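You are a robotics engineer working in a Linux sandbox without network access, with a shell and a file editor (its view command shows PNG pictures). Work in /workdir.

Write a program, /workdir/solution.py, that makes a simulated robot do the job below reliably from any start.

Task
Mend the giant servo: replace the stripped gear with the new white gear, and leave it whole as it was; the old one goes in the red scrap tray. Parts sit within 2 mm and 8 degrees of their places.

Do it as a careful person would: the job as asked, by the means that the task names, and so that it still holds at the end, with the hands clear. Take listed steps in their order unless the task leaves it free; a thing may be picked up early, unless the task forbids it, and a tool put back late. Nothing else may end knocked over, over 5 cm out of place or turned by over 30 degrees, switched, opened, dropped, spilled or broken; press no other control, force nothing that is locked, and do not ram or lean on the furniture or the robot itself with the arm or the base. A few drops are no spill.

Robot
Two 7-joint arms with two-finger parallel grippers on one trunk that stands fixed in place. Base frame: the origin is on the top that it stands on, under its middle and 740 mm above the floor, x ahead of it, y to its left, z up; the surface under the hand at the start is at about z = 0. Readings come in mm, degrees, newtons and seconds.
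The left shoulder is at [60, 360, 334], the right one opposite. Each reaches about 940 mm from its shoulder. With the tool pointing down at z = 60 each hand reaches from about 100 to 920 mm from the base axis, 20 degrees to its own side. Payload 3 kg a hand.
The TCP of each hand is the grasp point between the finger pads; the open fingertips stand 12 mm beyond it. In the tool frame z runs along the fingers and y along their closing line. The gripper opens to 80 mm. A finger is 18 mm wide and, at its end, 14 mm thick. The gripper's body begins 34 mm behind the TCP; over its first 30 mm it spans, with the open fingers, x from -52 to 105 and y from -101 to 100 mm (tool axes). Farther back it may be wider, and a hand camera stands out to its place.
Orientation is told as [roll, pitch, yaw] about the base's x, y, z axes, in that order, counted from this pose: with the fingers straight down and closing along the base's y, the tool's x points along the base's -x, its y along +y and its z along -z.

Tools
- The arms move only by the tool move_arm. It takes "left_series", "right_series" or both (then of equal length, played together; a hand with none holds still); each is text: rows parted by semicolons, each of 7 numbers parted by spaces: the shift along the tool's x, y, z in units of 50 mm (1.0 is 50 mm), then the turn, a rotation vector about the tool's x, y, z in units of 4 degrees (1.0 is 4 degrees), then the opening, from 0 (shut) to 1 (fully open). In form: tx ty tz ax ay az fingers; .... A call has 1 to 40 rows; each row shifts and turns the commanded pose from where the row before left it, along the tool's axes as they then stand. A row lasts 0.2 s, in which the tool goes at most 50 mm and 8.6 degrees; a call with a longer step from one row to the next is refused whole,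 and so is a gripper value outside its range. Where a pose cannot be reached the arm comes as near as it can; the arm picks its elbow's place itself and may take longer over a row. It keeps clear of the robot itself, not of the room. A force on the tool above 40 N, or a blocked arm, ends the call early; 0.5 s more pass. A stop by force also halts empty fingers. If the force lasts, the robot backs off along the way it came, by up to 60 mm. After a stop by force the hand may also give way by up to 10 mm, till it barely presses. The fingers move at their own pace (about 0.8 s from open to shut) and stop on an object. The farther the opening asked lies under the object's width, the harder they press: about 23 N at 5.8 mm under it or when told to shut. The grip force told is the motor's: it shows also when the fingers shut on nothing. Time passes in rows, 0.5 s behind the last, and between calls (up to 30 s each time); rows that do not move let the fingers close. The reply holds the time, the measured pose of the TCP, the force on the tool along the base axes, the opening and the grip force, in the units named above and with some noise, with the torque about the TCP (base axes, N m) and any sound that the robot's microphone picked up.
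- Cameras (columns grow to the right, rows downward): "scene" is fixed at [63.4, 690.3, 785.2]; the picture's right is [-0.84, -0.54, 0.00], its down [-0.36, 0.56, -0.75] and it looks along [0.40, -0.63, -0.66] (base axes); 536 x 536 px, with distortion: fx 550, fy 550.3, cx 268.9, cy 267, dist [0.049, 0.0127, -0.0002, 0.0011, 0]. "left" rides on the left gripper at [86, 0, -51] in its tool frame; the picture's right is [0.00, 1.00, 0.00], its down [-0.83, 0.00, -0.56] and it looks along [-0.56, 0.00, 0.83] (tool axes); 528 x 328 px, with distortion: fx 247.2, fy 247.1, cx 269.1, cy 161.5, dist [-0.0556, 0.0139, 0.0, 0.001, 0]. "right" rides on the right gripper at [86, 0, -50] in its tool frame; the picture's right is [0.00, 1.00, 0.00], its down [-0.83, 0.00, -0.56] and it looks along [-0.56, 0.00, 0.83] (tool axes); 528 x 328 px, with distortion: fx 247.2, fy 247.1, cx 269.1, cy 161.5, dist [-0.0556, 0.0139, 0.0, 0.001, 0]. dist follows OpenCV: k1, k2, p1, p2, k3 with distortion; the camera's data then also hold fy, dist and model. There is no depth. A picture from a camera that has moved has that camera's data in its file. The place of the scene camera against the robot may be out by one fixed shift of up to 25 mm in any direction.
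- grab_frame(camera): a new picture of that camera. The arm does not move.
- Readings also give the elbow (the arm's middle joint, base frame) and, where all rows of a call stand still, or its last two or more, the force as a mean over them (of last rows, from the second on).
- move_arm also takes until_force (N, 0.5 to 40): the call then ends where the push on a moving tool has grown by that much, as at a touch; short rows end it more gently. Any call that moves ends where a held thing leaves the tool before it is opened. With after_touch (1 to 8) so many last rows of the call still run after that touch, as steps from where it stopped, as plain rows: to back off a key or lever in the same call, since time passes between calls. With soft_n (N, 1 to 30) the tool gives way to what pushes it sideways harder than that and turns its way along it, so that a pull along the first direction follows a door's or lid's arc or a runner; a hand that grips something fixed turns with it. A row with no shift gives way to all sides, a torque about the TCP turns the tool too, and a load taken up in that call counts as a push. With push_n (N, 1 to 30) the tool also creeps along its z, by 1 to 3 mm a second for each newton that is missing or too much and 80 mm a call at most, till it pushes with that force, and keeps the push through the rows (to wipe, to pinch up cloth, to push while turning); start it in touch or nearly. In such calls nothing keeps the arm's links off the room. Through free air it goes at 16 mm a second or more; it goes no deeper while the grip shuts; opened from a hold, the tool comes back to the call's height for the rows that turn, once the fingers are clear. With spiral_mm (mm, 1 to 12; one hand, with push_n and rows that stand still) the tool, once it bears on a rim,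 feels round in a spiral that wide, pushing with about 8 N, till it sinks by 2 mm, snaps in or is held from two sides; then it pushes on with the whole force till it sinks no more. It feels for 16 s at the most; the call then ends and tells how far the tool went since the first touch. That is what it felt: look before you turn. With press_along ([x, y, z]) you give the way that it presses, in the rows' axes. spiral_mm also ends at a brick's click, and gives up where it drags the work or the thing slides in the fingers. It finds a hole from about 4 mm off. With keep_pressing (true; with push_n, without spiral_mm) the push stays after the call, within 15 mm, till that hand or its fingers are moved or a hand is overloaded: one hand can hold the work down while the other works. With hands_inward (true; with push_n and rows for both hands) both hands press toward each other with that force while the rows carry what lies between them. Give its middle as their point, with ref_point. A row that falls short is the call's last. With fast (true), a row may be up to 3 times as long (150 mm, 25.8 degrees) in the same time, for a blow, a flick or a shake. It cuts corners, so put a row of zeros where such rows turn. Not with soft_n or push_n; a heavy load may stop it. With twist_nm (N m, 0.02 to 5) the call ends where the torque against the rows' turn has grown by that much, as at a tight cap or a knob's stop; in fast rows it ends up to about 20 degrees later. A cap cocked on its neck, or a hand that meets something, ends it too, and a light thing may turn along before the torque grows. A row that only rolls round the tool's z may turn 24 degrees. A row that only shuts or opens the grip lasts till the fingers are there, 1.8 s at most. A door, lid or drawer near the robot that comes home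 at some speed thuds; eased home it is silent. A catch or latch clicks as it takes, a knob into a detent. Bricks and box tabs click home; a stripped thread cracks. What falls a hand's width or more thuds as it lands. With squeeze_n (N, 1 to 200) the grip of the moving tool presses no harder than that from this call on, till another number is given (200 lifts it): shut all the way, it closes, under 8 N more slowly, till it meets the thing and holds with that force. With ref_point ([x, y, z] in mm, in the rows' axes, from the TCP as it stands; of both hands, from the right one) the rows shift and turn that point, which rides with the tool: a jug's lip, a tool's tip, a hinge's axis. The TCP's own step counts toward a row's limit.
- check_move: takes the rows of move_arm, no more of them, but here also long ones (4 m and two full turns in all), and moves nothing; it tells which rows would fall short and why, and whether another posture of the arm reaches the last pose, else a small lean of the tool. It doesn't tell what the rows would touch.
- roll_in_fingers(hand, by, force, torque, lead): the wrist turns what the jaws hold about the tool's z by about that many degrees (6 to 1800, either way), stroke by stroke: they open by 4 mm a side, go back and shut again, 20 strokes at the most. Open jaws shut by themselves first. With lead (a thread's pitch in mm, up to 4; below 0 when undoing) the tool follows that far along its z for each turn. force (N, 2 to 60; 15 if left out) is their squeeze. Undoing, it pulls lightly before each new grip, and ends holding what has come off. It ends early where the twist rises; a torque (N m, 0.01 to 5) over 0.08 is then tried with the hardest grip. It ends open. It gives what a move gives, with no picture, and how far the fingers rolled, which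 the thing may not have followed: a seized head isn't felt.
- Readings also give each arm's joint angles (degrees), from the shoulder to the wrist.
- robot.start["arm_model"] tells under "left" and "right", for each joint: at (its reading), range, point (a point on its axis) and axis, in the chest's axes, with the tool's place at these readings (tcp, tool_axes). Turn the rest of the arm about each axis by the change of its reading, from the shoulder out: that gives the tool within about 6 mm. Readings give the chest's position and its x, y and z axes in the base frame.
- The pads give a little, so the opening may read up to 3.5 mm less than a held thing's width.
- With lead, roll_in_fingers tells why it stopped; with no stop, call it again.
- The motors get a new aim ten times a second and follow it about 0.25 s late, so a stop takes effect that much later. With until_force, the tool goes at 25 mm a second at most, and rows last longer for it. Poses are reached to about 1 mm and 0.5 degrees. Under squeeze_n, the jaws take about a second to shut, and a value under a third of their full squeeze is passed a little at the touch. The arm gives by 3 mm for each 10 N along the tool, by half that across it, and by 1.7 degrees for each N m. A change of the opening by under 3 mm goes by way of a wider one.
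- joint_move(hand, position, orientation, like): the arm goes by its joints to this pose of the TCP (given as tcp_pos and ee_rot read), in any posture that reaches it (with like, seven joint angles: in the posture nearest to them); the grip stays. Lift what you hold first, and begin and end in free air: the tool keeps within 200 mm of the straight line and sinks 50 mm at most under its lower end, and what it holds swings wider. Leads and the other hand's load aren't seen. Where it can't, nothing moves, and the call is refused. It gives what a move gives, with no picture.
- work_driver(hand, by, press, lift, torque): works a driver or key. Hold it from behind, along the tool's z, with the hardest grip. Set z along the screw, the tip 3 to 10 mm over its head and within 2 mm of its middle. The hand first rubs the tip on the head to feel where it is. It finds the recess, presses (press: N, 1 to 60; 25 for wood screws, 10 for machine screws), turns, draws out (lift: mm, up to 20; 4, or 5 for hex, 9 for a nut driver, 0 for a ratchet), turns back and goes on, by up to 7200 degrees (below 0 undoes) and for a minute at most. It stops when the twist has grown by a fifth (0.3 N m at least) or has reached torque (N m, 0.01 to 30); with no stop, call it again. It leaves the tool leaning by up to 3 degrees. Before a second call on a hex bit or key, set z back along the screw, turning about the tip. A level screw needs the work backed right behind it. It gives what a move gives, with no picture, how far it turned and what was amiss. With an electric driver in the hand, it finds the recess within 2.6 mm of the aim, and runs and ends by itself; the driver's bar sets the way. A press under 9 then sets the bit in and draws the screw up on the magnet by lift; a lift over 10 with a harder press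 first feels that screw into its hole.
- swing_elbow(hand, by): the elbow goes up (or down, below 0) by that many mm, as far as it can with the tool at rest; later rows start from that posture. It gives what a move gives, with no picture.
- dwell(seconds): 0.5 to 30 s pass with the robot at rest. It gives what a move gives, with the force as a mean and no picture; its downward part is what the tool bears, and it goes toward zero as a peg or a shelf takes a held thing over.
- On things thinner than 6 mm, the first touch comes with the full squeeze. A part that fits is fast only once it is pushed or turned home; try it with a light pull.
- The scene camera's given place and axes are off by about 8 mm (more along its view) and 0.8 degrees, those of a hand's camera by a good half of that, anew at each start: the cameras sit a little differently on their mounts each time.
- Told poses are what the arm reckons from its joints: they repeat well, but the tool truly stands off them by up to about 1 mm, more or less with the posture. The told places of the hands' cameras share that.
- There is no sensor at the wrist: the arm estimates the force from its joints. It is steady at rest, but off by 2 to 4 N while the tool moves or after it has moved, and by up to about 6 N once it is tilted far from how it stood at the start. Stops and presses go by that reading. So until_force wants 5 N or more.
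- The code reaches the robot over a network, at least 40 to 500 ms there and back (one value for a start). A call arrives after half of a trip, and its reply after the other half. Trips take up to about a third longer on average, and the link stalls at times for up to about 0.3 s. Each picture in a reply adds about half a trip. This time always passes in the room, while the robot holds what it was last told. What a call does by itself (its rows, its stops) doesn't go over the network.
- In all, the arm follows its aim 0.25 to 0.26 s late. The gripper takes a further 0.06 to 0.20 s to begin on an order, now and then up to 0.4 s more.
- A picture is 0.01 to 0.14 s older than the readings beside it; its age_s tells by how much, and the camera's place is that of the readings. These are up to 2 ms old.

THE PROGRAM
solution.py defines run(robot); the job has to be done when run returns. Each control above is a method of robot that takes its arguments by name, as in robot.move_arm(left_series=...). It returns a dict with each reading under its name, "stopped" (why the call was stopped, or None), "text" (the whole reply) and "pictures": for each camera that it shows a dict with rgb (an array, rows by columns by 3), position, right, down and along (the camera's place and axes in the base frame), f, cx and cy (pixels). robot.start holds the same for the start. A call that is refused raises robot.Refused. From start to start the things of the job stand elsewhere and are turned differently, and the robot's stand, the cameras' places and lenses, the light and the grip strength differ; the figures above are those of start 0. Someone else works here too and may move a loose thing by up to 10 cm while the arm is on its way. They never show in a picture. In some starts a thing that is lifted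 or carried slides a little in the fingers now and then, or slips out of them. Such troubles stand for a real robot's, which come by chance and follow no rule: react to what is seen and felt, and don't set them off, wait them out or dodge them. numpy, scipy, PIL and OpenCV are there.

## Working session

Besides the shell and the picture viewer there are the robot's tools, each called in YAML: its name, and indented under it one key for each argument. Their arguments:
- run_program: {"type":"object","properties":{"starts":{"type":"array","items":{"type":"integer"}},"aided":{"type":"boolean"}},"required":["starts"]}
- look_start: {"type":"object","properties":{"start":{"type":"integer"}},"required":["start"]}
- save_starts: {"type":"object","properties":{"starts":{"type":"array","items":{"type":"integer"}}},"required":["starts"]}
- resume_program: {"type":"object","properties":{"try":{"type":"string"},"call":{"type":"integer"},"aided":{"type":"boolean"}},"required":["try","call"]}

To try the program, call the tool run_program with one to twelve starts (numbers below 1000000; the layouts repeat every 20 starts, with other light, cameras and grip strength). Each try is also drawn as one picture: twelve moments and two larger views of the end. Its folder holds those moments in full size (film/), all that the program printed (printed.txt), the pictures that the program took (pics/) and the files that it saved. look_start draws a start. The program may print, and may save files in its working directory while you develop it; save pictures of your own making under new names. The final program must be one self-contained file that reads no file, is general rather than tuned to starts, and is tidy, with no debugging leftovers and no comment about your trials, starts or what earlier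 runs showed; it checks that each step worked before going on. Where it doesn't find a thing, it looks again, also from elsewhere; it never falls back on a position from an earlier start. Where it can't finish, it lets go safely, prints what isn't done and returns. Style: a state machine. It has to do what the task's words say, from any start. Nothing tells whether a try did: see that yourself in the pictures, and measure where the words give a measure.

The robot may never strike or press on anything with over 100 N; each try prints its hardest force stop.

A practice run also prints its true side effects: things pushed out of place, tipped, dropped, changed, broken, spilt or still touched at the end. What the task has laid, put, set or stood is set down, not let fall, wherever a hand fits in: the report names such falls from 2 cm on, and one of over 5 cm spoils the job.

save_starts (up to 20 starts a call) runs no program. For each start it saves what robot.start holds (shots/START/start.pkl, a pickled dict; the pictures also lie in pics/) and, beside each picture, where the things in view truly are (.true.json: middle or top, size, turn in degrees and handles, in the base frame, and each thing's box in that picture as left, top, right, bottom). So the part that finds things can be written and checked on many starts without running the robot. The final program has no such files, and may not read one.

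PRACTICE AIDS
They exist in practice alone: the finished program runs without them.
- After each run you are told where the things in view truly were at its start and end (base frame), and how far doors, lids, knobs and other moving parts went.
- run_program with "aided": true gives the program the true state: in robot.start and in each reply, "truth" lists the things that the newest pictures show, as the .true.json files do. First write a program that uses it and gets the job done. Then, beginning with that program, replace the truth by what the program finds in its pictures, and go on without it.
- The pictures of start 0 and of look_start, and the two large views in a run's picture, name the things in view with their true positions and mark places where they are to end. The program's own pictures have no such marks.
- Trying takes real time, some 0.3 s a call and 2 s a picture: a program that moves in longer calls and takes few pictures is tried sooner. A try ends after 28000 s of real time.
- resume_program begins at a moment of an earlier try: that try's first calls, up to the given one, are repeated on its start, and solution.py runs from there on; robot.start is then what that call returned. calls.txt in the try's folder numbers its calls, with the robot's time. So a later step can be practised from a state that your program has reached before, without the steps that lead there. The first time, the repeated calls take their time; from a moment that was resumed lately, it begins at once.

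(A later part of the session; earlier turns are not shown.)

```bash
cd /workdir && cat src/00_header.py src/10_geometry.py src/20_models.py
```

```text
"""Mend the giant servo: take it apart, swap the stripped gear for the white one and close it again.

The left hand does the work and measures everything with its own camera, by laying models of the things on
the edges in its pictures. Lengths are in mm and angles in degrees, in the robot's base frame.
"""
import math
from enum import Enum, auto
from functools import cached_property

import cv2
import numpy as np
from scipy.spatial.transform import Rotation


# ---------------------------------------------------------------- geometry

DOWN = np.diag([-1.0, 1.0, -1.0])


def turn(vector):
    """The rotation matrix of a rotation vector in degrees."""
    return cv2.Rodrigues(np.radians(np.asarray(vector, float)))[0]


def turn_vector(matrix):
    return Rotation.from_matrix(matrix).as_rotvec(degrees=True)


def about_z(degrees):
    return turn([0, 0, degrees])


def wrap(degrees, period=360.0):
    return (degrees + period / 2) % period - period / 2


def norm(vector):
    return float(np.linalg.norm(vector))


class Pose:
    """A rigid placement: position p and rotation matrix R."""

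    def __init__(self, p=(0, 0, 0), R=None):
        self.p = np.array(p, float)
        self.R = np.eye(3) if R is None else np.array(R, float)

    def __call__(self, points):
        return np.asarray(points, float) @ self.R.T + self.p

    def __mul__(self, other):
        return Pose(self(other.p), self.R @ other.R)

    def inv(self):
        return Pose(-self.R.T @ self.p, self.R.T)

    def raised(self, height):
        return Pose(self.p + [0, 0, height], self.R)

    def at_height(self, z):
        return Pose([self.p[0], self.p[1], z], self.R)

    def nudged(self, change, pivot=None):
        """Shifted by change[:3] and turned by the rotation vector change[3:] about the pivot (its own origin)."""
        pivot = self.p if pivot is None else pivot
        rotation = turn(change[3:])
        return Pose(pivot + rotation @ (self.p - pivot) + change[:3], rotation @ self.R)

    @property
    def yaw(self):
        return math.degrees(math.atan2(-self.R[0, 1], self.R[1, 1]))

    @property
    def tilt(self):
        return math.degrees(math.acos(np.clip(self.R[2, 2], -1, 1)))


class Solid:
    """A convex body between two counter-clockwise outlines, with points sampled along its edges.

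    `edges` names those worth looking for in a picture: b(ottom), t(op), s(ides), o(utline of a round side).
    `trust` is their weight in a fit. A body that is not `opaque` only lends its edges.
    """

    def __init__(self, low, z0, high, z1, edges="", spacing=2.0, trust=1.0, opaque=True):
        low, high = np.c_[low, np.full(len(low), z0)], np.c_[high, np.full(len(high), z1)]
        self.corners = np.vstack([low, high])
        self.spacing, self.trust, self.opaque = spacing, trust, opaque
        ahead = np.roll(np.arange(len(low)), -1)
        sides = np.cross(low[ahead] - low, high - low)
        sides /= np.linalg.norm(sides, axis=1, keepdims=True)
        up = np.array([0.0, 0.0, 1.0])
        self.normals = np.vstack([sides, up, -up])
        self.offsets = np.einsum("ij,ij->i", self.normals, np.vstack([low, high[0], low[0]]))
        self.centre = self.corners.mean(0)
        self.radius = np.linalg.norm(self.corners - self.centre, axis=1).max()
        self.samples = []
        for i, j in enumerate(ahead):
            if "b" in edges:
                self.sample_edge(low[i], low[j], sides[i], -up, False)
            if "t" in edges:
                self.sample_edge(high[i], high[j], sides[i], up, False)
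            if "s" in edges or "o" in edges:
                self.sample_edge(low[j], high[j], sides[i], sides[j], "o" in edges)

    def sample_edge(self, a, b, face, other_face, outline_only):
        count = max(1, round(norm(b - a) / self.spacing))
        for share in (np.arange(count) + 0.5) / count:
            self.samples.append([*(a + share * (b - a)), *((b - a) / norm(b - a)), *face, *other_face,
                                 outline_only, self.trust])

    def hides(self, eye, points, margin):
        """Which of the points lie behind this body, grown by `margin`, as seen from `eye`."""
        rays = points - eye
        length = np.linalg.norm(rays, axis=1)
        rays = rays / length[:, None]
        to_centre = self.centre - eye
        hidden = to_centre @ to_centre - (rays @ to_centre) ** 2 < (self.radius + abs(margin)) ** 2
        near = np.flatnonzero(hidden)
        if len(near):
            slope = rays[near] @ self.normals.T
            slope[np.abs(slope) < 1e-9] = 1e-9
            reach = (self.offsets + margin - self.normals @ eye) / slope
            enter = np.where(slope < 0, reach, 0).max(1)
            leave = np.where(slope > 0, reach, np.inf).min(1)
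            hidden[near] = (enter < leave) & (enter < length[near])
        return hidden

    def gap(self, points):
        """A lower bound of each point's distance from the body, negative inside."""
        return (points @ self.normals.T - self.offsets).max(1)


def rectangle(x0, x1, y0, y1):
    return np.array([(x0, y0), (x1, y0), (x1, y1), (x0, y1)], float)


def octagon(x, y, cut):
    half = np.array([(x, cut - y), (x, y - cut), (x - cut, y), (cut - x, y)], float)
    return np.vstack([half, -half])


def prism(outline, z0, z1, edges="", **options):
    return Solid(outline, z0, outline, z1, edges, **options)


def box(x0, x1, y0, y1, z0, z1, edges="", **options):
    return prism(rectangle(x0, x1, y0, y1), z0, z1, edges, **options)


def cylinder(r, z0, z1, edges="", at=(0, 0), **options):
    count = 32 if r > 10 else 20 if r > 4 else 12
    angles = np.arange(count) * 2 * np.pi / count
    outline = np.c_[np.cos(angles), np.sin(angles)] * r / math.cos(math.pi / count)
    return prism(outline + at, z0, z1, edges, **options)


def ring(r, z, at=(0, 0), trust=4.0):
    """A circle on a top face, such as the mouth of a hole."""
    mark = cylinder(r, z - 0.02, z, "t", at, trust=trust, opaque=False)
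    for sample in mark.samples:
        sample[6:9] = sample[9:12]
    return mark


class Model:
    """The shape of a thing in its own frame; `colour` is that of its first `coloured` bodies."""

    def __init__(self, *solids, colour=None, coloured=None):
        samples = np.array([s for solid in solids for s in solid.samples], float).reshape(-1, 14)
        self.points, self.tangents, self.faces, self.other_faces = np.split(samples[:, :12], 4, axis=1)
        self.outline_only, self.trust = samples[:, 12] > 0, samples[:, 13]
        self.solids = [solid for solid in solids if solid.opaque]
        self.corners = np.vstack([solid.corners for solid in self.solids])
        self.height = self.corners[:, 2].max()
        self.centre = (self.corners.min(0) + self.corners.max(0)) / 2
        self.radius = np.linalg.norm(self.corners - self.centre, axis=1).max()
        self.colour = colour
        scatter = np.random.default_rng(0).uniform(self.corners.min(0), self.corners.max(0), (6000, 3))
        depth = np.min([solid.gap(scatter) for solid in self.solids[:coloured]], axis=0)
        self.inside = scatter[depth < -0.8][:60]

    def hides(self, eye, points, margin):
        hidden = np.zeros(len(points), bool)
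        for solid in self.solids:
            hidden |= solid.hides(eye, points, margin)
        return hidden

    def edges_seen_from(self, eye):
        rays = eye - self.points
        front = np.einsum("ij,ij->i", rays, self.faces) > 0
        other = np.einsum("ij,ij->i", rays, self.other_faces) > 0
        index = np.flatnonzero(np.where(self.outline_only, front != other, front | other))
        return index[~self.hides(eye, self.points[index], -0.15)]

    def gap(self, points):
        return np.min([solid.gap(points) for solid in self.solids], axis=0)

    def lowest(self, pose):
        return pose(self.corners)[:, 2].min()

    def highest(self, pose):
        return pose(self.corners)[:, 2].max()


# ---------------------------------------------------------------- the things and the hand

# Colours as ranges of redness, yellowness and brightness, each measured against the picture's grey.
RED = ((0.18, 1.0), (-0.08, 0.11), (0.0, 9.0))
BLUE = ((-0.2, -0.025), (-0.25, -0.03), (0.0, 9.0))
BLACK = ((-0.05, 0.05), (-0.05, 0.05), (0.0, 0.55))
STEEL = ((-0.035, 0.035), (-0.035, 0.04), (0.12, 9.0))
WHITE = ((-0.04, 0.04), (-0.03, 0.05), (0.85, 9.0))
BRASS = ((-0.02, 0.36), (0.15, 0.5), (0.0, 9.0))
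TAN = ((0.015, 0.11), (0.045, 0.15), (0.0, 9.0))

BOARD_TOP = 12.0
TALL_SHAFT, SHORT_SHAFT = 15.6, -5.55
TALL_TIP, SHORT_TIP = 107.0, 92.0
TRAY_FLOOR = 4.0
POST_HEIGHT = 8.0


def gear_shape(colour, wheel, *steps):
    """A wheel that carries narrower steps, each given as (radius, top)."""
    feet = [wheel] + [top for _, top in steps]
    upper = [cylinder(r, foot, top, "to") for (r, top), foot in zip(steps, feet)]
    lower_rim = cylinder(14.9, 0.6, 1.6, "b", trust=0.3, opaque=False)
    return Model(cylinder(14.9, 0.6, wheel, "to"), lower_rim, cylinder(13.5, 0, 0.6), *upper,
                 ring(2.13, feet[-1], trust=8), colour=colour)


def arm_shape():
    half = np.array([(9, 0), (4.3, 30.6), (2.6, 32.05), (-2.6, 32.05), (-4.3, 30.6)])
    holes = [ring(0.9, 14, (0, side * y), trust=3) for side in (1, -1) for y in (16, 22, 28)]
    return Model(prism(np.vstack([half, -half]), 10, 14, "bt"), cylinder(8.5, 0, 10, "bo"), *holes, colour=RED)


def clamp_and_case():
    plate = box(-53.85, 53.85, -59, 59, 11, 14.45, "t", spacing=4)
    jaws = [box(x, x + 14.3, -29.4, 29.4, 14.45, 34.15, "t", spacing=4) for x in (-36, 21.7)]
    screws = [ring(2.9, 53.85, (x, y), trust=12) for x in (-9, 9) for y in (-43, 43)]
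    return [plate, *jaws, box(-55, 55, -60, 60, 0, 11), box(-64, -36, -7, 7, 14.45, 33),
            box(-20, 20, -36.3, 36.3, 14.45, 58), box(-17.75, 17.75, -47.85, 47.85, 49, 51.9, "t"), *screws]


def gear_deck():
    return [box(-16.4, 16.4, -32.85, 32.85, 58, 61.85, "t"), cylinder(3.7, 62, 67.4, at=(0, -25.4)),
            cylinder(15, 62, 67, at=(0, SHORT_SHAFT)), cylinder(6.2, 67, 73, at=(0, SHORT_SHAFT)),
            cylinder(2, 73, SHORT_TIP, at=(0, SHORT_SHAFT)), cylinder(4.85, 62, 68.2, "bt", (0, TALL_SHAFT)),
            cylinder(2, 68.2, TALL_TIP, at=(0, TALL_SHAFT))]


def tray_shape():
    outline = Solid(octagon(38, 48.5, 4), 0, octagon(39.7, 49.5, 4), 21.8, "bt", spacing=4, opaque=False)
    walls = [box(x, x + 2.4, -46, 46, 0, 21.6) for x in (-39.4, 37)]
    walls += [box(-36, 36, y, y + 2.4, 0, 21.6) for y in (-49.2, 46.8)]
    return Model(box(-37, 37, -47, 47, 0, TRAY_FLOOR), *walls, outline, colour=RED)


def board_shape():
    """The project board around the servo, its gear posts, and the room that the leaflet takes behind it."""
    posts = [(-70, -160), (-70, 150), (-70, 220), (-70, 290), (30, 290)]
    return Model(box(-165, 165, -440, 440, -BOARD_TOP, 0),
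                 *[cylinder(8, 0, POST_HEIGHT, at=at) for at in posts], *[cylinder(2, 0, 15, at=at) for at in posts],
                 *[box(180 + 10 * k, 400, -340, 300, -BOARD_TOP, 8 + 20 * k) for k in range(14)])


SERVO = Model(*clamp_and_case(), *gear_deck(), colour=BLUE, coloured=3)
SHUT_SERVO = Model(*clamp_and_case(), box(-19.6, 19.6, -35.9, 35.9, 58, 95.7, "ts", spacing=4), colour=BLUE, coloured=3)
ARM = arm_shape()
COVER = Model(box(-19.6, 19.6, -35.9, 35.9, 0.4, 37.7, "bts", spacing=2.5), ring(6.6, 38, (0, TALL_SHAFT)), colour=BLACK)
OUTPUT_GEAR = gear_shape(STEEL, 8.1, (5.85, 17), (4.1, 26.3))
BRASS_GEAR = gear_shape(BRASS, 6.7, (6.15, 17.25))
WHITE_GEAR = gear_shape(WHITE, 5.0, (6.15, 13.35))
STRIPPED_GEAR = gear_shape(TAN, 5.0, (6.15, 13.35))
TRAY = tray_shape()
BOARD = board_shape()
FINGER = Model(box(-9, 9, 0, 14.3, -7.5, 9.7), Solid(rectangle(-11, 11, 25, 41), -36, rectangle(-9, 9, 9.5, 16.5), -7.5))
FINGER_LENGTH = 12.0


def lattice(x0, x1, y0, y1, z, spacing):
    xs, ys = (np.linspace(a, b, math.ceil(abs(b - a) / spacing) + 1) for a, b in ((x0, x1), (y0, y1)))
    return np.array([(x, y, z) for x in xs for y in ys])


def finger_points(opening):
    """The underside of both fingers, in the tool's frame."""
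    steps = [(0, 14, FINGER_LENGTH), (14, 17, 3), (17, 23, -8), (23, 30, -15), (30, 40, -23)]
    one = np.vstack([lattice(-9, 9, opening / 2 + a, opening / 2 + b, z, 3) for a, b, z in steps])
    return np.vstack([one, one * [1, -1, 1]])


# The underside of the gripper's body and camera and of the wrist behind them, in the tool's frame.
BODY_POINTS = np.vstack([lattice(-52, 52, -101, 101, -34, 9), lattice(52, 105, -35, 35, -34, 9),
                         lattice(-110, 110, -110, 110, -130, 20)])


# How far a pose (x, y, z and the turns about them) may be off before a look.
SEATED = (0.15, 0.15, 0.15, 0.1, 0.1, 0.5)
SET_DOWN = (3.0, 3.0, 0.25, 0.1, 0.1, 5.0)
LYING = (3.0, 3.0, 0.8, 0.1, 0.1, 5.0)
ASKEW = (3.0, 3.0, 3.0, 5.0, 5.0, 6.0)
HELD = (0.5, 0.5, 0.5, 0.7, 0.7, 1.5)
PUSHED = (2.0, 2.0, 0.01, 0.01, 0.01, 1.0)


class Thing:
    """Something on the board, with the pose at which it was last seen; a round thing has no telling yaw."""

    def __init__(self, name, model, is_round=False):
        self.name, self.model, self.is_round = name, model, is_round
        self.lies_at(None, LYING)

    def lies_at(self, pose, doubt):
        self.pose, self.doubt, self.views = pose, doubt, []


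class Part(Thing):
    """A part of the servo.

    `seat` is its place in the servo's frame and `entry` the height there at which it first meets its shaft.
    The fingertips go down to `floor` above its foot, opened to `opening`, and read `width` once they hold it.
    """

    def __init__(self, name, model, seat, entry, floor, width, opening, is_round=False):
        super().__init__(name, model, is_round)
        self.seat, self.entry = Pose(seat), entry
        self.floor, self.width, self.opening = floor, width, opening
        self.headroom = model.height - floor + 6
        low, high = model.corners.min(0), model.corners.max(0)
        self.underside = lattice(low[0], high[0], low[1], high[1], 0, 10)

    def grip(self, azimuth, lean):
        """The tool's pose in the part's frame for a grip from that side, leant about the closing line."""
        rotation = pointing(azimuth, lean)
        tips = lattice(-9, 9, 0, 0, FINGER_LENGTH, 18) @ rotation.T
        return Pose([*(-7 * rotation[:2, 2]), self.floor - tips[:, 2].min()], rotation)


def servo_parts():
    return (Part("stripped gear", STRIPPED_GEAR, (0, TALL_SHAFT, 68.2), TALL_TIP, 6.2, 10.8, 24, is_round=True),
            Part("white gear", WHITE_GEAR, (0, TALL_SHAFT, 68.2), TALL_TIP, 6.2, 10.8, 24, is_round=True),
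            Part("brass gear", BRASS_GEAR, (0, SHORT_SHAFT, 73.3), SHORT_TIP, 8.0, 10.8, 24, is_round=True),
            Part("output gear", OUTPUT_GEAR, (0, TALL_SHAFT, 81.3), TALL_TIP, 9.4, 11.2, 24, is_round=True),
            Part("gear cover", COVER, (0, 0, 57.8), TALL_TIP, 14.0, 39.6, 58),
            Part("servo arm", ARM, (0, TALL_SHAFT, 98.2), TALL_TIP, 2.0, 17.4, 34))
```

```bash
cd /workdir && cat src/30_vision.py src/40_motion.py
```

```text
# ---------------------------------------------------------------- pictures

FAINT_EDGE = 7.0
WIDE, COARSE, FINE = (16, 12, 9, 7, 5, 3, 2, 2), (8, 6, 4, 3, 2, 2), (4, 3, 2, 2)
SEEN = 0.42


def lookup(image, pixels):
    """The picture's values at the pixels, which come as a table of (column, row) pairs."""
    pixels = pixels.astype(np.float32)
    blocks = [cv2.remap(image, pixels[k:k + 30000], None, cv2.INTER_LINEAR, borderMode=cv2.BORDER_CONSTANT)
              for k in range(0, len(pixels), 30000)]
    return np.concatenate(blocks) if blocks else np.zeros(pixels.shape[:2])


class View:
    """One picture of the hand's camera, with the tool's pose and opening at that moment."""

    def __init__(self, picture, tool, opening):
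        self.height, self.width = picture["rgb"].shape[:2]
        axes = np.column_stack([picture["right"], picture["down"], picture["along"]])
        self.told = self.camera = Pose(picture["position"], Rotation.from_matrix(axes).as_matrix())
        self.focal = np.array([picture["f"], picture.get("fy", picture["f"])])
        self.middle = np.array([picture["cx"], picture["cy"]])
        self.distortion = np.array(picture.get("dist", np.zeros(5)), float)
        self.tool = tool
        self.fingers = [(FINGER, tool * Pose([0, side * opening / 2, 0], about_z(90 - 90 * side))) for side in (1, -1)]
        self.smooth = cv2.GaussianBlur(picture["rgb"].astype(np.float32), (0, 0), 0.7)
        gain = np.sqrt(120 / np.clip(cv2.GaussianBlur(self.smooth.mean(2), (0, 0), 4), 30, 255))[..., None]
        self.gradient = [gain * cv2.Sobel(self.smooth, cv2.CV_32F, *order, ksize=1) / 2 for order in ((1, 0), (0, 1))]

    def mounted(self, correction):
        """Correct the told camera pose by how the camera really sits on its mount."""
        self.camera = self.told * correction
        return self

    @cached_property
    def shades(self):
        """Redness, yellowness and brightness of each pixel."""
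        sample = self.smooth[::3, ::3].reshape(-1, 3) + 1
        grey = np.median(sample / sample.mean(1, keepdims=True), axis=0) * np.median(sample.mean(1))
        red, green, blue = np.moveaxis(self.smooth / grey, 2, 0)
        total = red + green + blue
        return (red - green) / (total + 0.15), (green - blue) / (total + 0.15), total / 3

    @cached_property
    def edge_maps(self):
        """For eight directions, how clearly an edge runs across that direction at or near each pixel."""
        dx, dy = (cv2.GaussianBlur(g, (0, 0), 0.8) for g in self.gradient)
        across = [np.linalg.norm(dx * math.cos(a) + dy * math.sin(a), axis=2) for a in np.arange(8) * np.pi / 8]
        clear = [np.maximum(across[k] - across[(k + 4) % 8], 0) ** 2 for k in range(8)]
        return [cv2.GaussianBlur(c / (c + FAINT_EDGE ** 2), (0, 0), 1.0).astype(np.float32) for c in clear]

    def mask(self, colour):
        inside = [(shade >= low) & (shade <= high) for shade, (low, high) in zip(self.shades, colour)]
        return np.all(inside, axis=0).astype(np.float32)

    def project(self, points):
        local = (np.asarray(points, float) - self.camera.p) @ self.camera.R
        depth = np.maximum(local[..., 2], 1.0)
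        x, y = np.clip(local[..., 0] / depth, -2, 2), np.clip(local[..., 1] / depth, -2, 2)
        k1, k2, p1, p2, k3 = self.distortion
        r2 = x * x + y * y
        scale = 1 + r2 * (k1 + r2 * (k2 + r2 * k3))
        return np.stack([x * scale + 2 * p1 * x * y + p2 * (r2 + 2 * x * x),
                         y * scale + p1 * (r2 + 2 * y * y) + 2 * p2 * x * y], -1) * self.focal + self.middle

    def shows(self, points, others, margin=0.5):
        """Which of the points are in the picture and hidden neither by the fingers nor by the other things."""
        pixels = self.project(points)
        shown = np.all((pixels >= 3) & (pixels <= [self.width - 4, self.height - 4]), axis=-1)
        for model, pose in self.fingers + others:
            back = pose.inv()
            shown[shown] = ~model.hides(back(self.camera.p), back(points[shown]), margin)
        return shown

    def edges(self, model, pose, others):
        """The model's edge points that this picture should show, their pixels and their normals there."""
        index = model.edges_seen_from(pose.inv()(self.camera.p))
        points = pose(model.points[index])
        pixels = self.project(points)
        along = self.project(points + 0.2 * model.tangents[index] @ pose.R.T) - pixels
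        length = np.linalg.norm(along, axis=1)
        keep = (length > 0.03) & self.shows(points, others)
        return index[keep], pixels[keep], along[keep][:, ::-1] * [1, -1] / length[keep, None]

    def edge_candidates(self, pixels, normals, reach):
        """Offsets along the normals at which the picture has an edge, and how clear each is (0 to 1)."""
        offsets = np.arange(-reach - 1.0, reach + 1.1)
        contrast = 0
        for aside in (-1.2, 0, 1.2):
            at = (pixels + aside * normals[:, ::-1] * [1, -1])[:, None] + normals[:, None] * offsets[:, None]
            for axis in (0, 1):
                contrast = contrast + normals[:, axis, None, None] * lookup(self.gradient[axis], at) / 3
        strength = np.linalg.norm(contrast, axis=2)
        before, here, after = strength[:, :-2], strength[:, 1:-1], strength[:, 2:]
        peak = (here >= before) & (here > after)
        shift = 0.5 * (before - after) / np.minimum(before - 2 * here + after, -1e-6)
        return offsets[1:-1] + np.clip(shift, -0.5, 0.5), peak * here ** 2 / (here ** 2 + FAINT_EDGE ** 2)

    def agreement(self, model, pose, others):
        """From 0 to 1, how well the picture shows the model's edges and colour at this pose."""
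        index, pixels, normals = self.edges(model, pose, others)
        inside = pose(model.inside)
        inside = inside[self.shows(inside, others, 0.0)]
        if len(index) < 20 or len(inside) < 5:
            return 0.0
        offsets, clarity = self.edge_candidates(pixels, normals, 3)
        found = (clarity * np.exp(-0.5 * (offsets / 1.1) ** 2)).max(1)
        coloured = lookup(self.mask(model.colour), self.project(inside)[None]).mean()
        return float(np.average(found, weights=np.minimum(model.trust[index], 2)) * min(1.0, coloured / 0.45))


def fit_edges(arrange, doubt, reaches):
    """Find the parameters that lay model edges on picture edges.

    arrange(x) lists (view, model, pose, other things) for the parameters x, whose prior is 0 +- doubt.
    Each round looks for the edges as many pixels to either side as its reach says.
    """
    doubt = np.asarray(doubt, float)
    x = np.zeros(len(doubt))
    for reach in reaches:
        sights = [view.edges(*rest) for view, *rest in arrange(x)]
        if sum(len(index) for index, _, _ in sights) < 12:
            break

        def shifts(y):
            return np.concatenate([np.einsum("ij,ij->i", view.project(pose(model.points[index])) - pixels, normals)
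                                   for (view, model, pose, _), (index, pixels, normals) in zip(arrange(y), sights)])

        jacobian = np.column_stack([shifts(x + 0.01 * unit) / 0.01 for unit in np.eye(len(x))])
        found = [(*view.edge_candidates(pixels, normals, reach), model.trust[index])
                 for (view, model, _, _), (index, pixels, normals) in zip(arrange(x), sights) if len(index)]
        offsets, clarity, trust = (np.concatenate(column) for column in zip(*found))
        step = np.zeros(len(x))
        for width in np.geomspace(reach * 0.55, max(0.55, reach * 0.22), 6):
            likeness = clarity * np.exp(-0.5 * ((offsets - (jacobian @ step)[:, None]) / width) ** 2)
            likeness /= likeness.sum(1, keepdims=True) + 0.15
            weight = trust * likeness.sum(1) / (4 * max(width, 0.7)) ** 2
            target = (likeness * offsets).sum(1) / np.maximum(likeness.sum(1), 1e-9)
            step = np.linalg.solve(jacobian.T @ (weight[:, None] * jacobian) + np.diag(doubt ** -2),
                                   jacobian.T @ (weight * target) - x / doubt ** 2)
        x = x + step
    return x


def refine(views, model, pose, doubt, others, reaches=FINE, pivot=None):
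    """The pose near the given one that suits the views best, and its agreement with the last view."""
    change = fit_edges(lambda x: [(view, model, pose.nudged(x, pivot), others) for view in views], doubt, reaches)
    pose = pose.nudged(change, pivot)
    return pose, views[-1].agreement(model, pose, others)


def rough_scores(view, model, rotation, places, others):
    """A quick measure of how well the model would suit the picture at each of many nearby places."""
    middle = Pose(places[len(places) // 2], rotation)
    index, _, normals = view.edges(model, middle, others)
    if len(index) < 20:
        return np.zeros(len(places))
    few = slice(None, None, max(1, len(index) // 70))
    pixels = view.project(places[:, None] + model.points[index[few]] @ rotation.T)
    direction = np.round(np.arctan2(normals[few, 1], normals[few, 0]) / (np.pi / 8)).astype(int) % 8
    edges = sum(lookup(view.edge_maps[k], pixels[:, direction == k]).sum(1) for k in set(direction))
    return edges / len(direction)


def best_match(view, model, guesses, doubt, others, tries=5):
    """Search the guesses, each a rotation and places for the model; returns the best pose and its agreement."""
    mask = view.mask(model.colour)
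    ranked = []
    for rotation, places in guesses:
        for count in (5, 24):
            coloured = lookup(mask, view.project(places[:, None] + model.inside[:count] @ rotation.T)).mean(1)
            places, coloured = places[coloured > 0.19], coloured[coloured > 0.19]
        tiles = np.unique(np.floor(places[:, :2] / 45), axis=0, return_inverse=True)[1].ravel()
        for tile in set(tiles):
            chosen = tiles == tile
            scores = rough_scores(view, model, rotation, places[chosen], others) * np.minimum(coloured[chosen], 0.7)
            ranked.append((scores.max(), Pose(places[chosen][scores.argmax()], rotation)))
    ranked.sort(key=lambda entry: -entry[0])
    matches = [refine([view], model, pose, doubt, others) for _, pose in ranked[:tries]]
    return max(matches, key=lambda match: match[1], default=(None, 0.0))


# ---------------------------------------------------------------- room to move

class Terrain:
    """The height of the highest thing over each square millimetre around the board."""

    SIZE = (1100, 900)

    def __init__(self, middle, things):
        self.origin = middle[:2] - np.array(self.SIZE[::-1]) / 2
        self.heights = np.zeros(self.SIZE, np.float32)
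        self.grown = {0: self.heights}
        bodies = [pose(solid.corners) for model, pose in things for solid in model.solids]
        for corners in sorted(bodies, key=lambda body: body[:, 2].max()):
            outline = cv2.convexHull(np.round(corners[:, :2] - self.origin).astype(np.int32))
            cv2.fillConvexPoly(self.heights, outline, float(corners[:, 2].max()))

    def read(self, layer, points):
        cells = np.clip(np.round(points[..., :2] - self.origin).astype(int), 0, np.array(self.SIZE[::-1]) - 1)
        return layer[cells[..., 1], cells[..., 0]]

    def height(self, points, margin=0):
        """The greatest height within the margin of each point."""
        if margin not in self.grown:
            shape = cv2.MORPH_ELLIPSE if margin < 8 else cv2.MORPH_RECT
            self.grown[margin] = cv2.dilate(self.heights, cv2.getStructuringElement(shape, (2 * margin + 1,) * 2))
        return self.read(self.grown[margin], points)

    def overlap(self, points, margin):
        """How far the points would have to rise to clear everything within the margin."""
        return float((self.height(points, margin) - points[:, 2]).max())

    def room(self, points):
        """Each point's distance from the nearest place that is not bare board."""
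        bare = (np.abs(self.heights - BOARD_TOP) < 0.5).astype(np.uint8)
        return self.read(cv2.distanceTransform(bare, cv2.DIST_L2, 3), points)


def pointing(yaw, lean=0.0):
    """The tool's rotation with the fingers down, turned by yaw and leant about their closing line."""
    return about_z(yaw) @ DOWN @ turn([0, lean, 0])


def wrist_yaw(pose):
    """The tool's yaw, counted within the range that the left wrist can sweep."""
    return wrap(pose.yaw + 110) - 110


def blend(start, goal, share):
    yaws = [wrist_yaw(pose) for pose in (start, goal)]
    leans = [turn_vector(about_z(-yaw) @ pose.R @ DOWN) for yaw, pose in zip(yaws, (start, goal))]
    p, yaw, lean = (a + share * (b - a) for a, b in ((start.p, goal.p), yaws, leans))
    return Pose(p, about_z(yaw) @ turn(lean) @ DOWN)


def route(start, goal, terrain, points, headroom):
    """Poses that lead from start to goal and keep the points, given in the tool's frame, clear of the terrain."""
    swing = max(abs(wrist_yaw(goal) - wrist_yaw(start)), norm(turn_vector(start.R.T @ goal.R)))
    count = math.ceil(max(norm(goal.p[:2] - start.p[:2]) / 16, swing / 7, 1))
    way = [blend(start, goal, share) for share in np.linspace(0, 1, count + 1)]
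    needed = np.array([pose.p[2] + terrain.overlap(pose(points), 12) + headroom for pose in way])
    needed = np.minimum(np.maximum.accumulate(needed), np.maximum.accumulate(needed[::-1])[::-1])
    needed = np.maximum(needed, np.maximum(np.r_[needed[1:], 0], np.r_[0, needed[:-1]]))
    return [pose.at_height(max(z, pose.p[2])) for pose, z in zip(way, needed)] + [goal]


# ---------------------------------------------------------------- the arms

class Setback(Exception):
    """A step went wrong in a way that a fresh look and another try may put right."""


class Hand:
    """One arm: turns wanted poses into rows and keeps its newest readings."""

    TOUCH = 7.0

    def __init__(self, robot, side):
        self.robot, self.side = robot, side
        self.sounds = ""
        self.read(robot.start)
        self.wanted_opening = self.opening

    def read(self, reply):
        rotation = Rotation.from_euler("xyz", reply[self.side + "_ee_rot"], degrees=True).as_matrix()
        self.pose = Pose(reply[self.side + "_tcp_pos"], rotation @ DOWN)
        self.opening = reply[self.side + "_opening"]
        self.sounds += "".join(line for line in reply["text"].splitlines() if line.startswith("heard"))

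    def row(self, shift=(0, 0, 0), rotation=(0, 0, 0)):
        numbers = [*np.divide(shift, 50), *np.divide(rotation, 4), min(1.0, self.wanted_opening / 80)]
        return " ".join(f"{number:.5f}" for number in numbers)

    def rows(self, legs, swing=7.5):
        """Rows for straight legs from the present pose on; a leg is its end pose and its stride per row."""
        rows, here = [], self.pose
        for goal, stride in legs:
            step = here.inv() * goal
            rotation = turn_vector(step.R)
            count = math.ceil(max(norm(step.p) / stride, norm(rotation) / swing) - 1e-6)
            rows += [self.row(turn(-rotation * k / count) @ step.p / count, rotation / count) for k in range(count)]
            here = goal
        return rows

    def play(self, rows, **options):
        """Run the rows; returns whether they were stopped early."""
        for first in range(0, len(rows), 40):
            reply = self.robot.move_arm(**{self.side + "_series": ";".join(rows[first:first + 40])}, **options)
            self.read(reply)
            if reply["stopped"]:
                return True
        return False

    def can_follow(self, poses):
        """Whether the arm reaches the poses, of which a long list is thinned out."""
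        chosen = np.unique(np.linspace(0, len(poses) - 1, 30).round().astype(int))
        rows = self.rows([(poses[k], 1000) for k in chosen], 180) or [self.row()]
        return "every row is in reach" in self.robot.check_move(**{self.side + "_series": ";".join(rows)})["text"]

    def follow(self, poses, stride=30, opening=None):
        """Move through the poses; a new opening is taken up after the first of them."""
        legs = [(pose, stride) for pose in poses]
        rows = self.rows(legs[:1])
        self.wanted_opening = opening or self.wanted_opening
        if self.play(rows + self.rows(legs)[len(rows):] + [self.row()]):
            raise Setback("a move was stopped")
        if norm(self.pose.p - poses[-1].p) > 8:
            raise Setback("a move fell short")

    def settle(self, goal):
        """Take out what a move has left of its error."""
        for _ in range(4):
            miss = goal.p - self.pose.p
            if norm(miss[:2]) < 0.25 and abs(miss[2]) < 1 and norm(turn_vector(self.pose.R.T @ goal.R)) < 0.4:
                return
            self.follow([goal], 10)

    def feel_down(self, *stages):
        """Sink straight down by stages of (height, stride); returns whether something stopped the hand."""
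        start = self.pose
        for _ in range(3):
            before = self.pose.p[2]
            legs = [(start.at_height(z), stride) for z, stride in stages if z < before]
            if not self.play(self.rows(legs), until_force=self.TOUCH):
                return False
            if before - self.pose.p[2] < 0.7 or self.pose.p[2] < stages[-1][0] + 4:
                break
        return True

    def set_fingers(self, opening):
        self.wanted_opening = opening
        self.play([self.row()] * 3)

    def look(self):
        reply = self.robot.grab_frame(camera=self.side)
        self.read(reply)
        return View(reply["pictures"][self.side], self.pose, self.opening)
```

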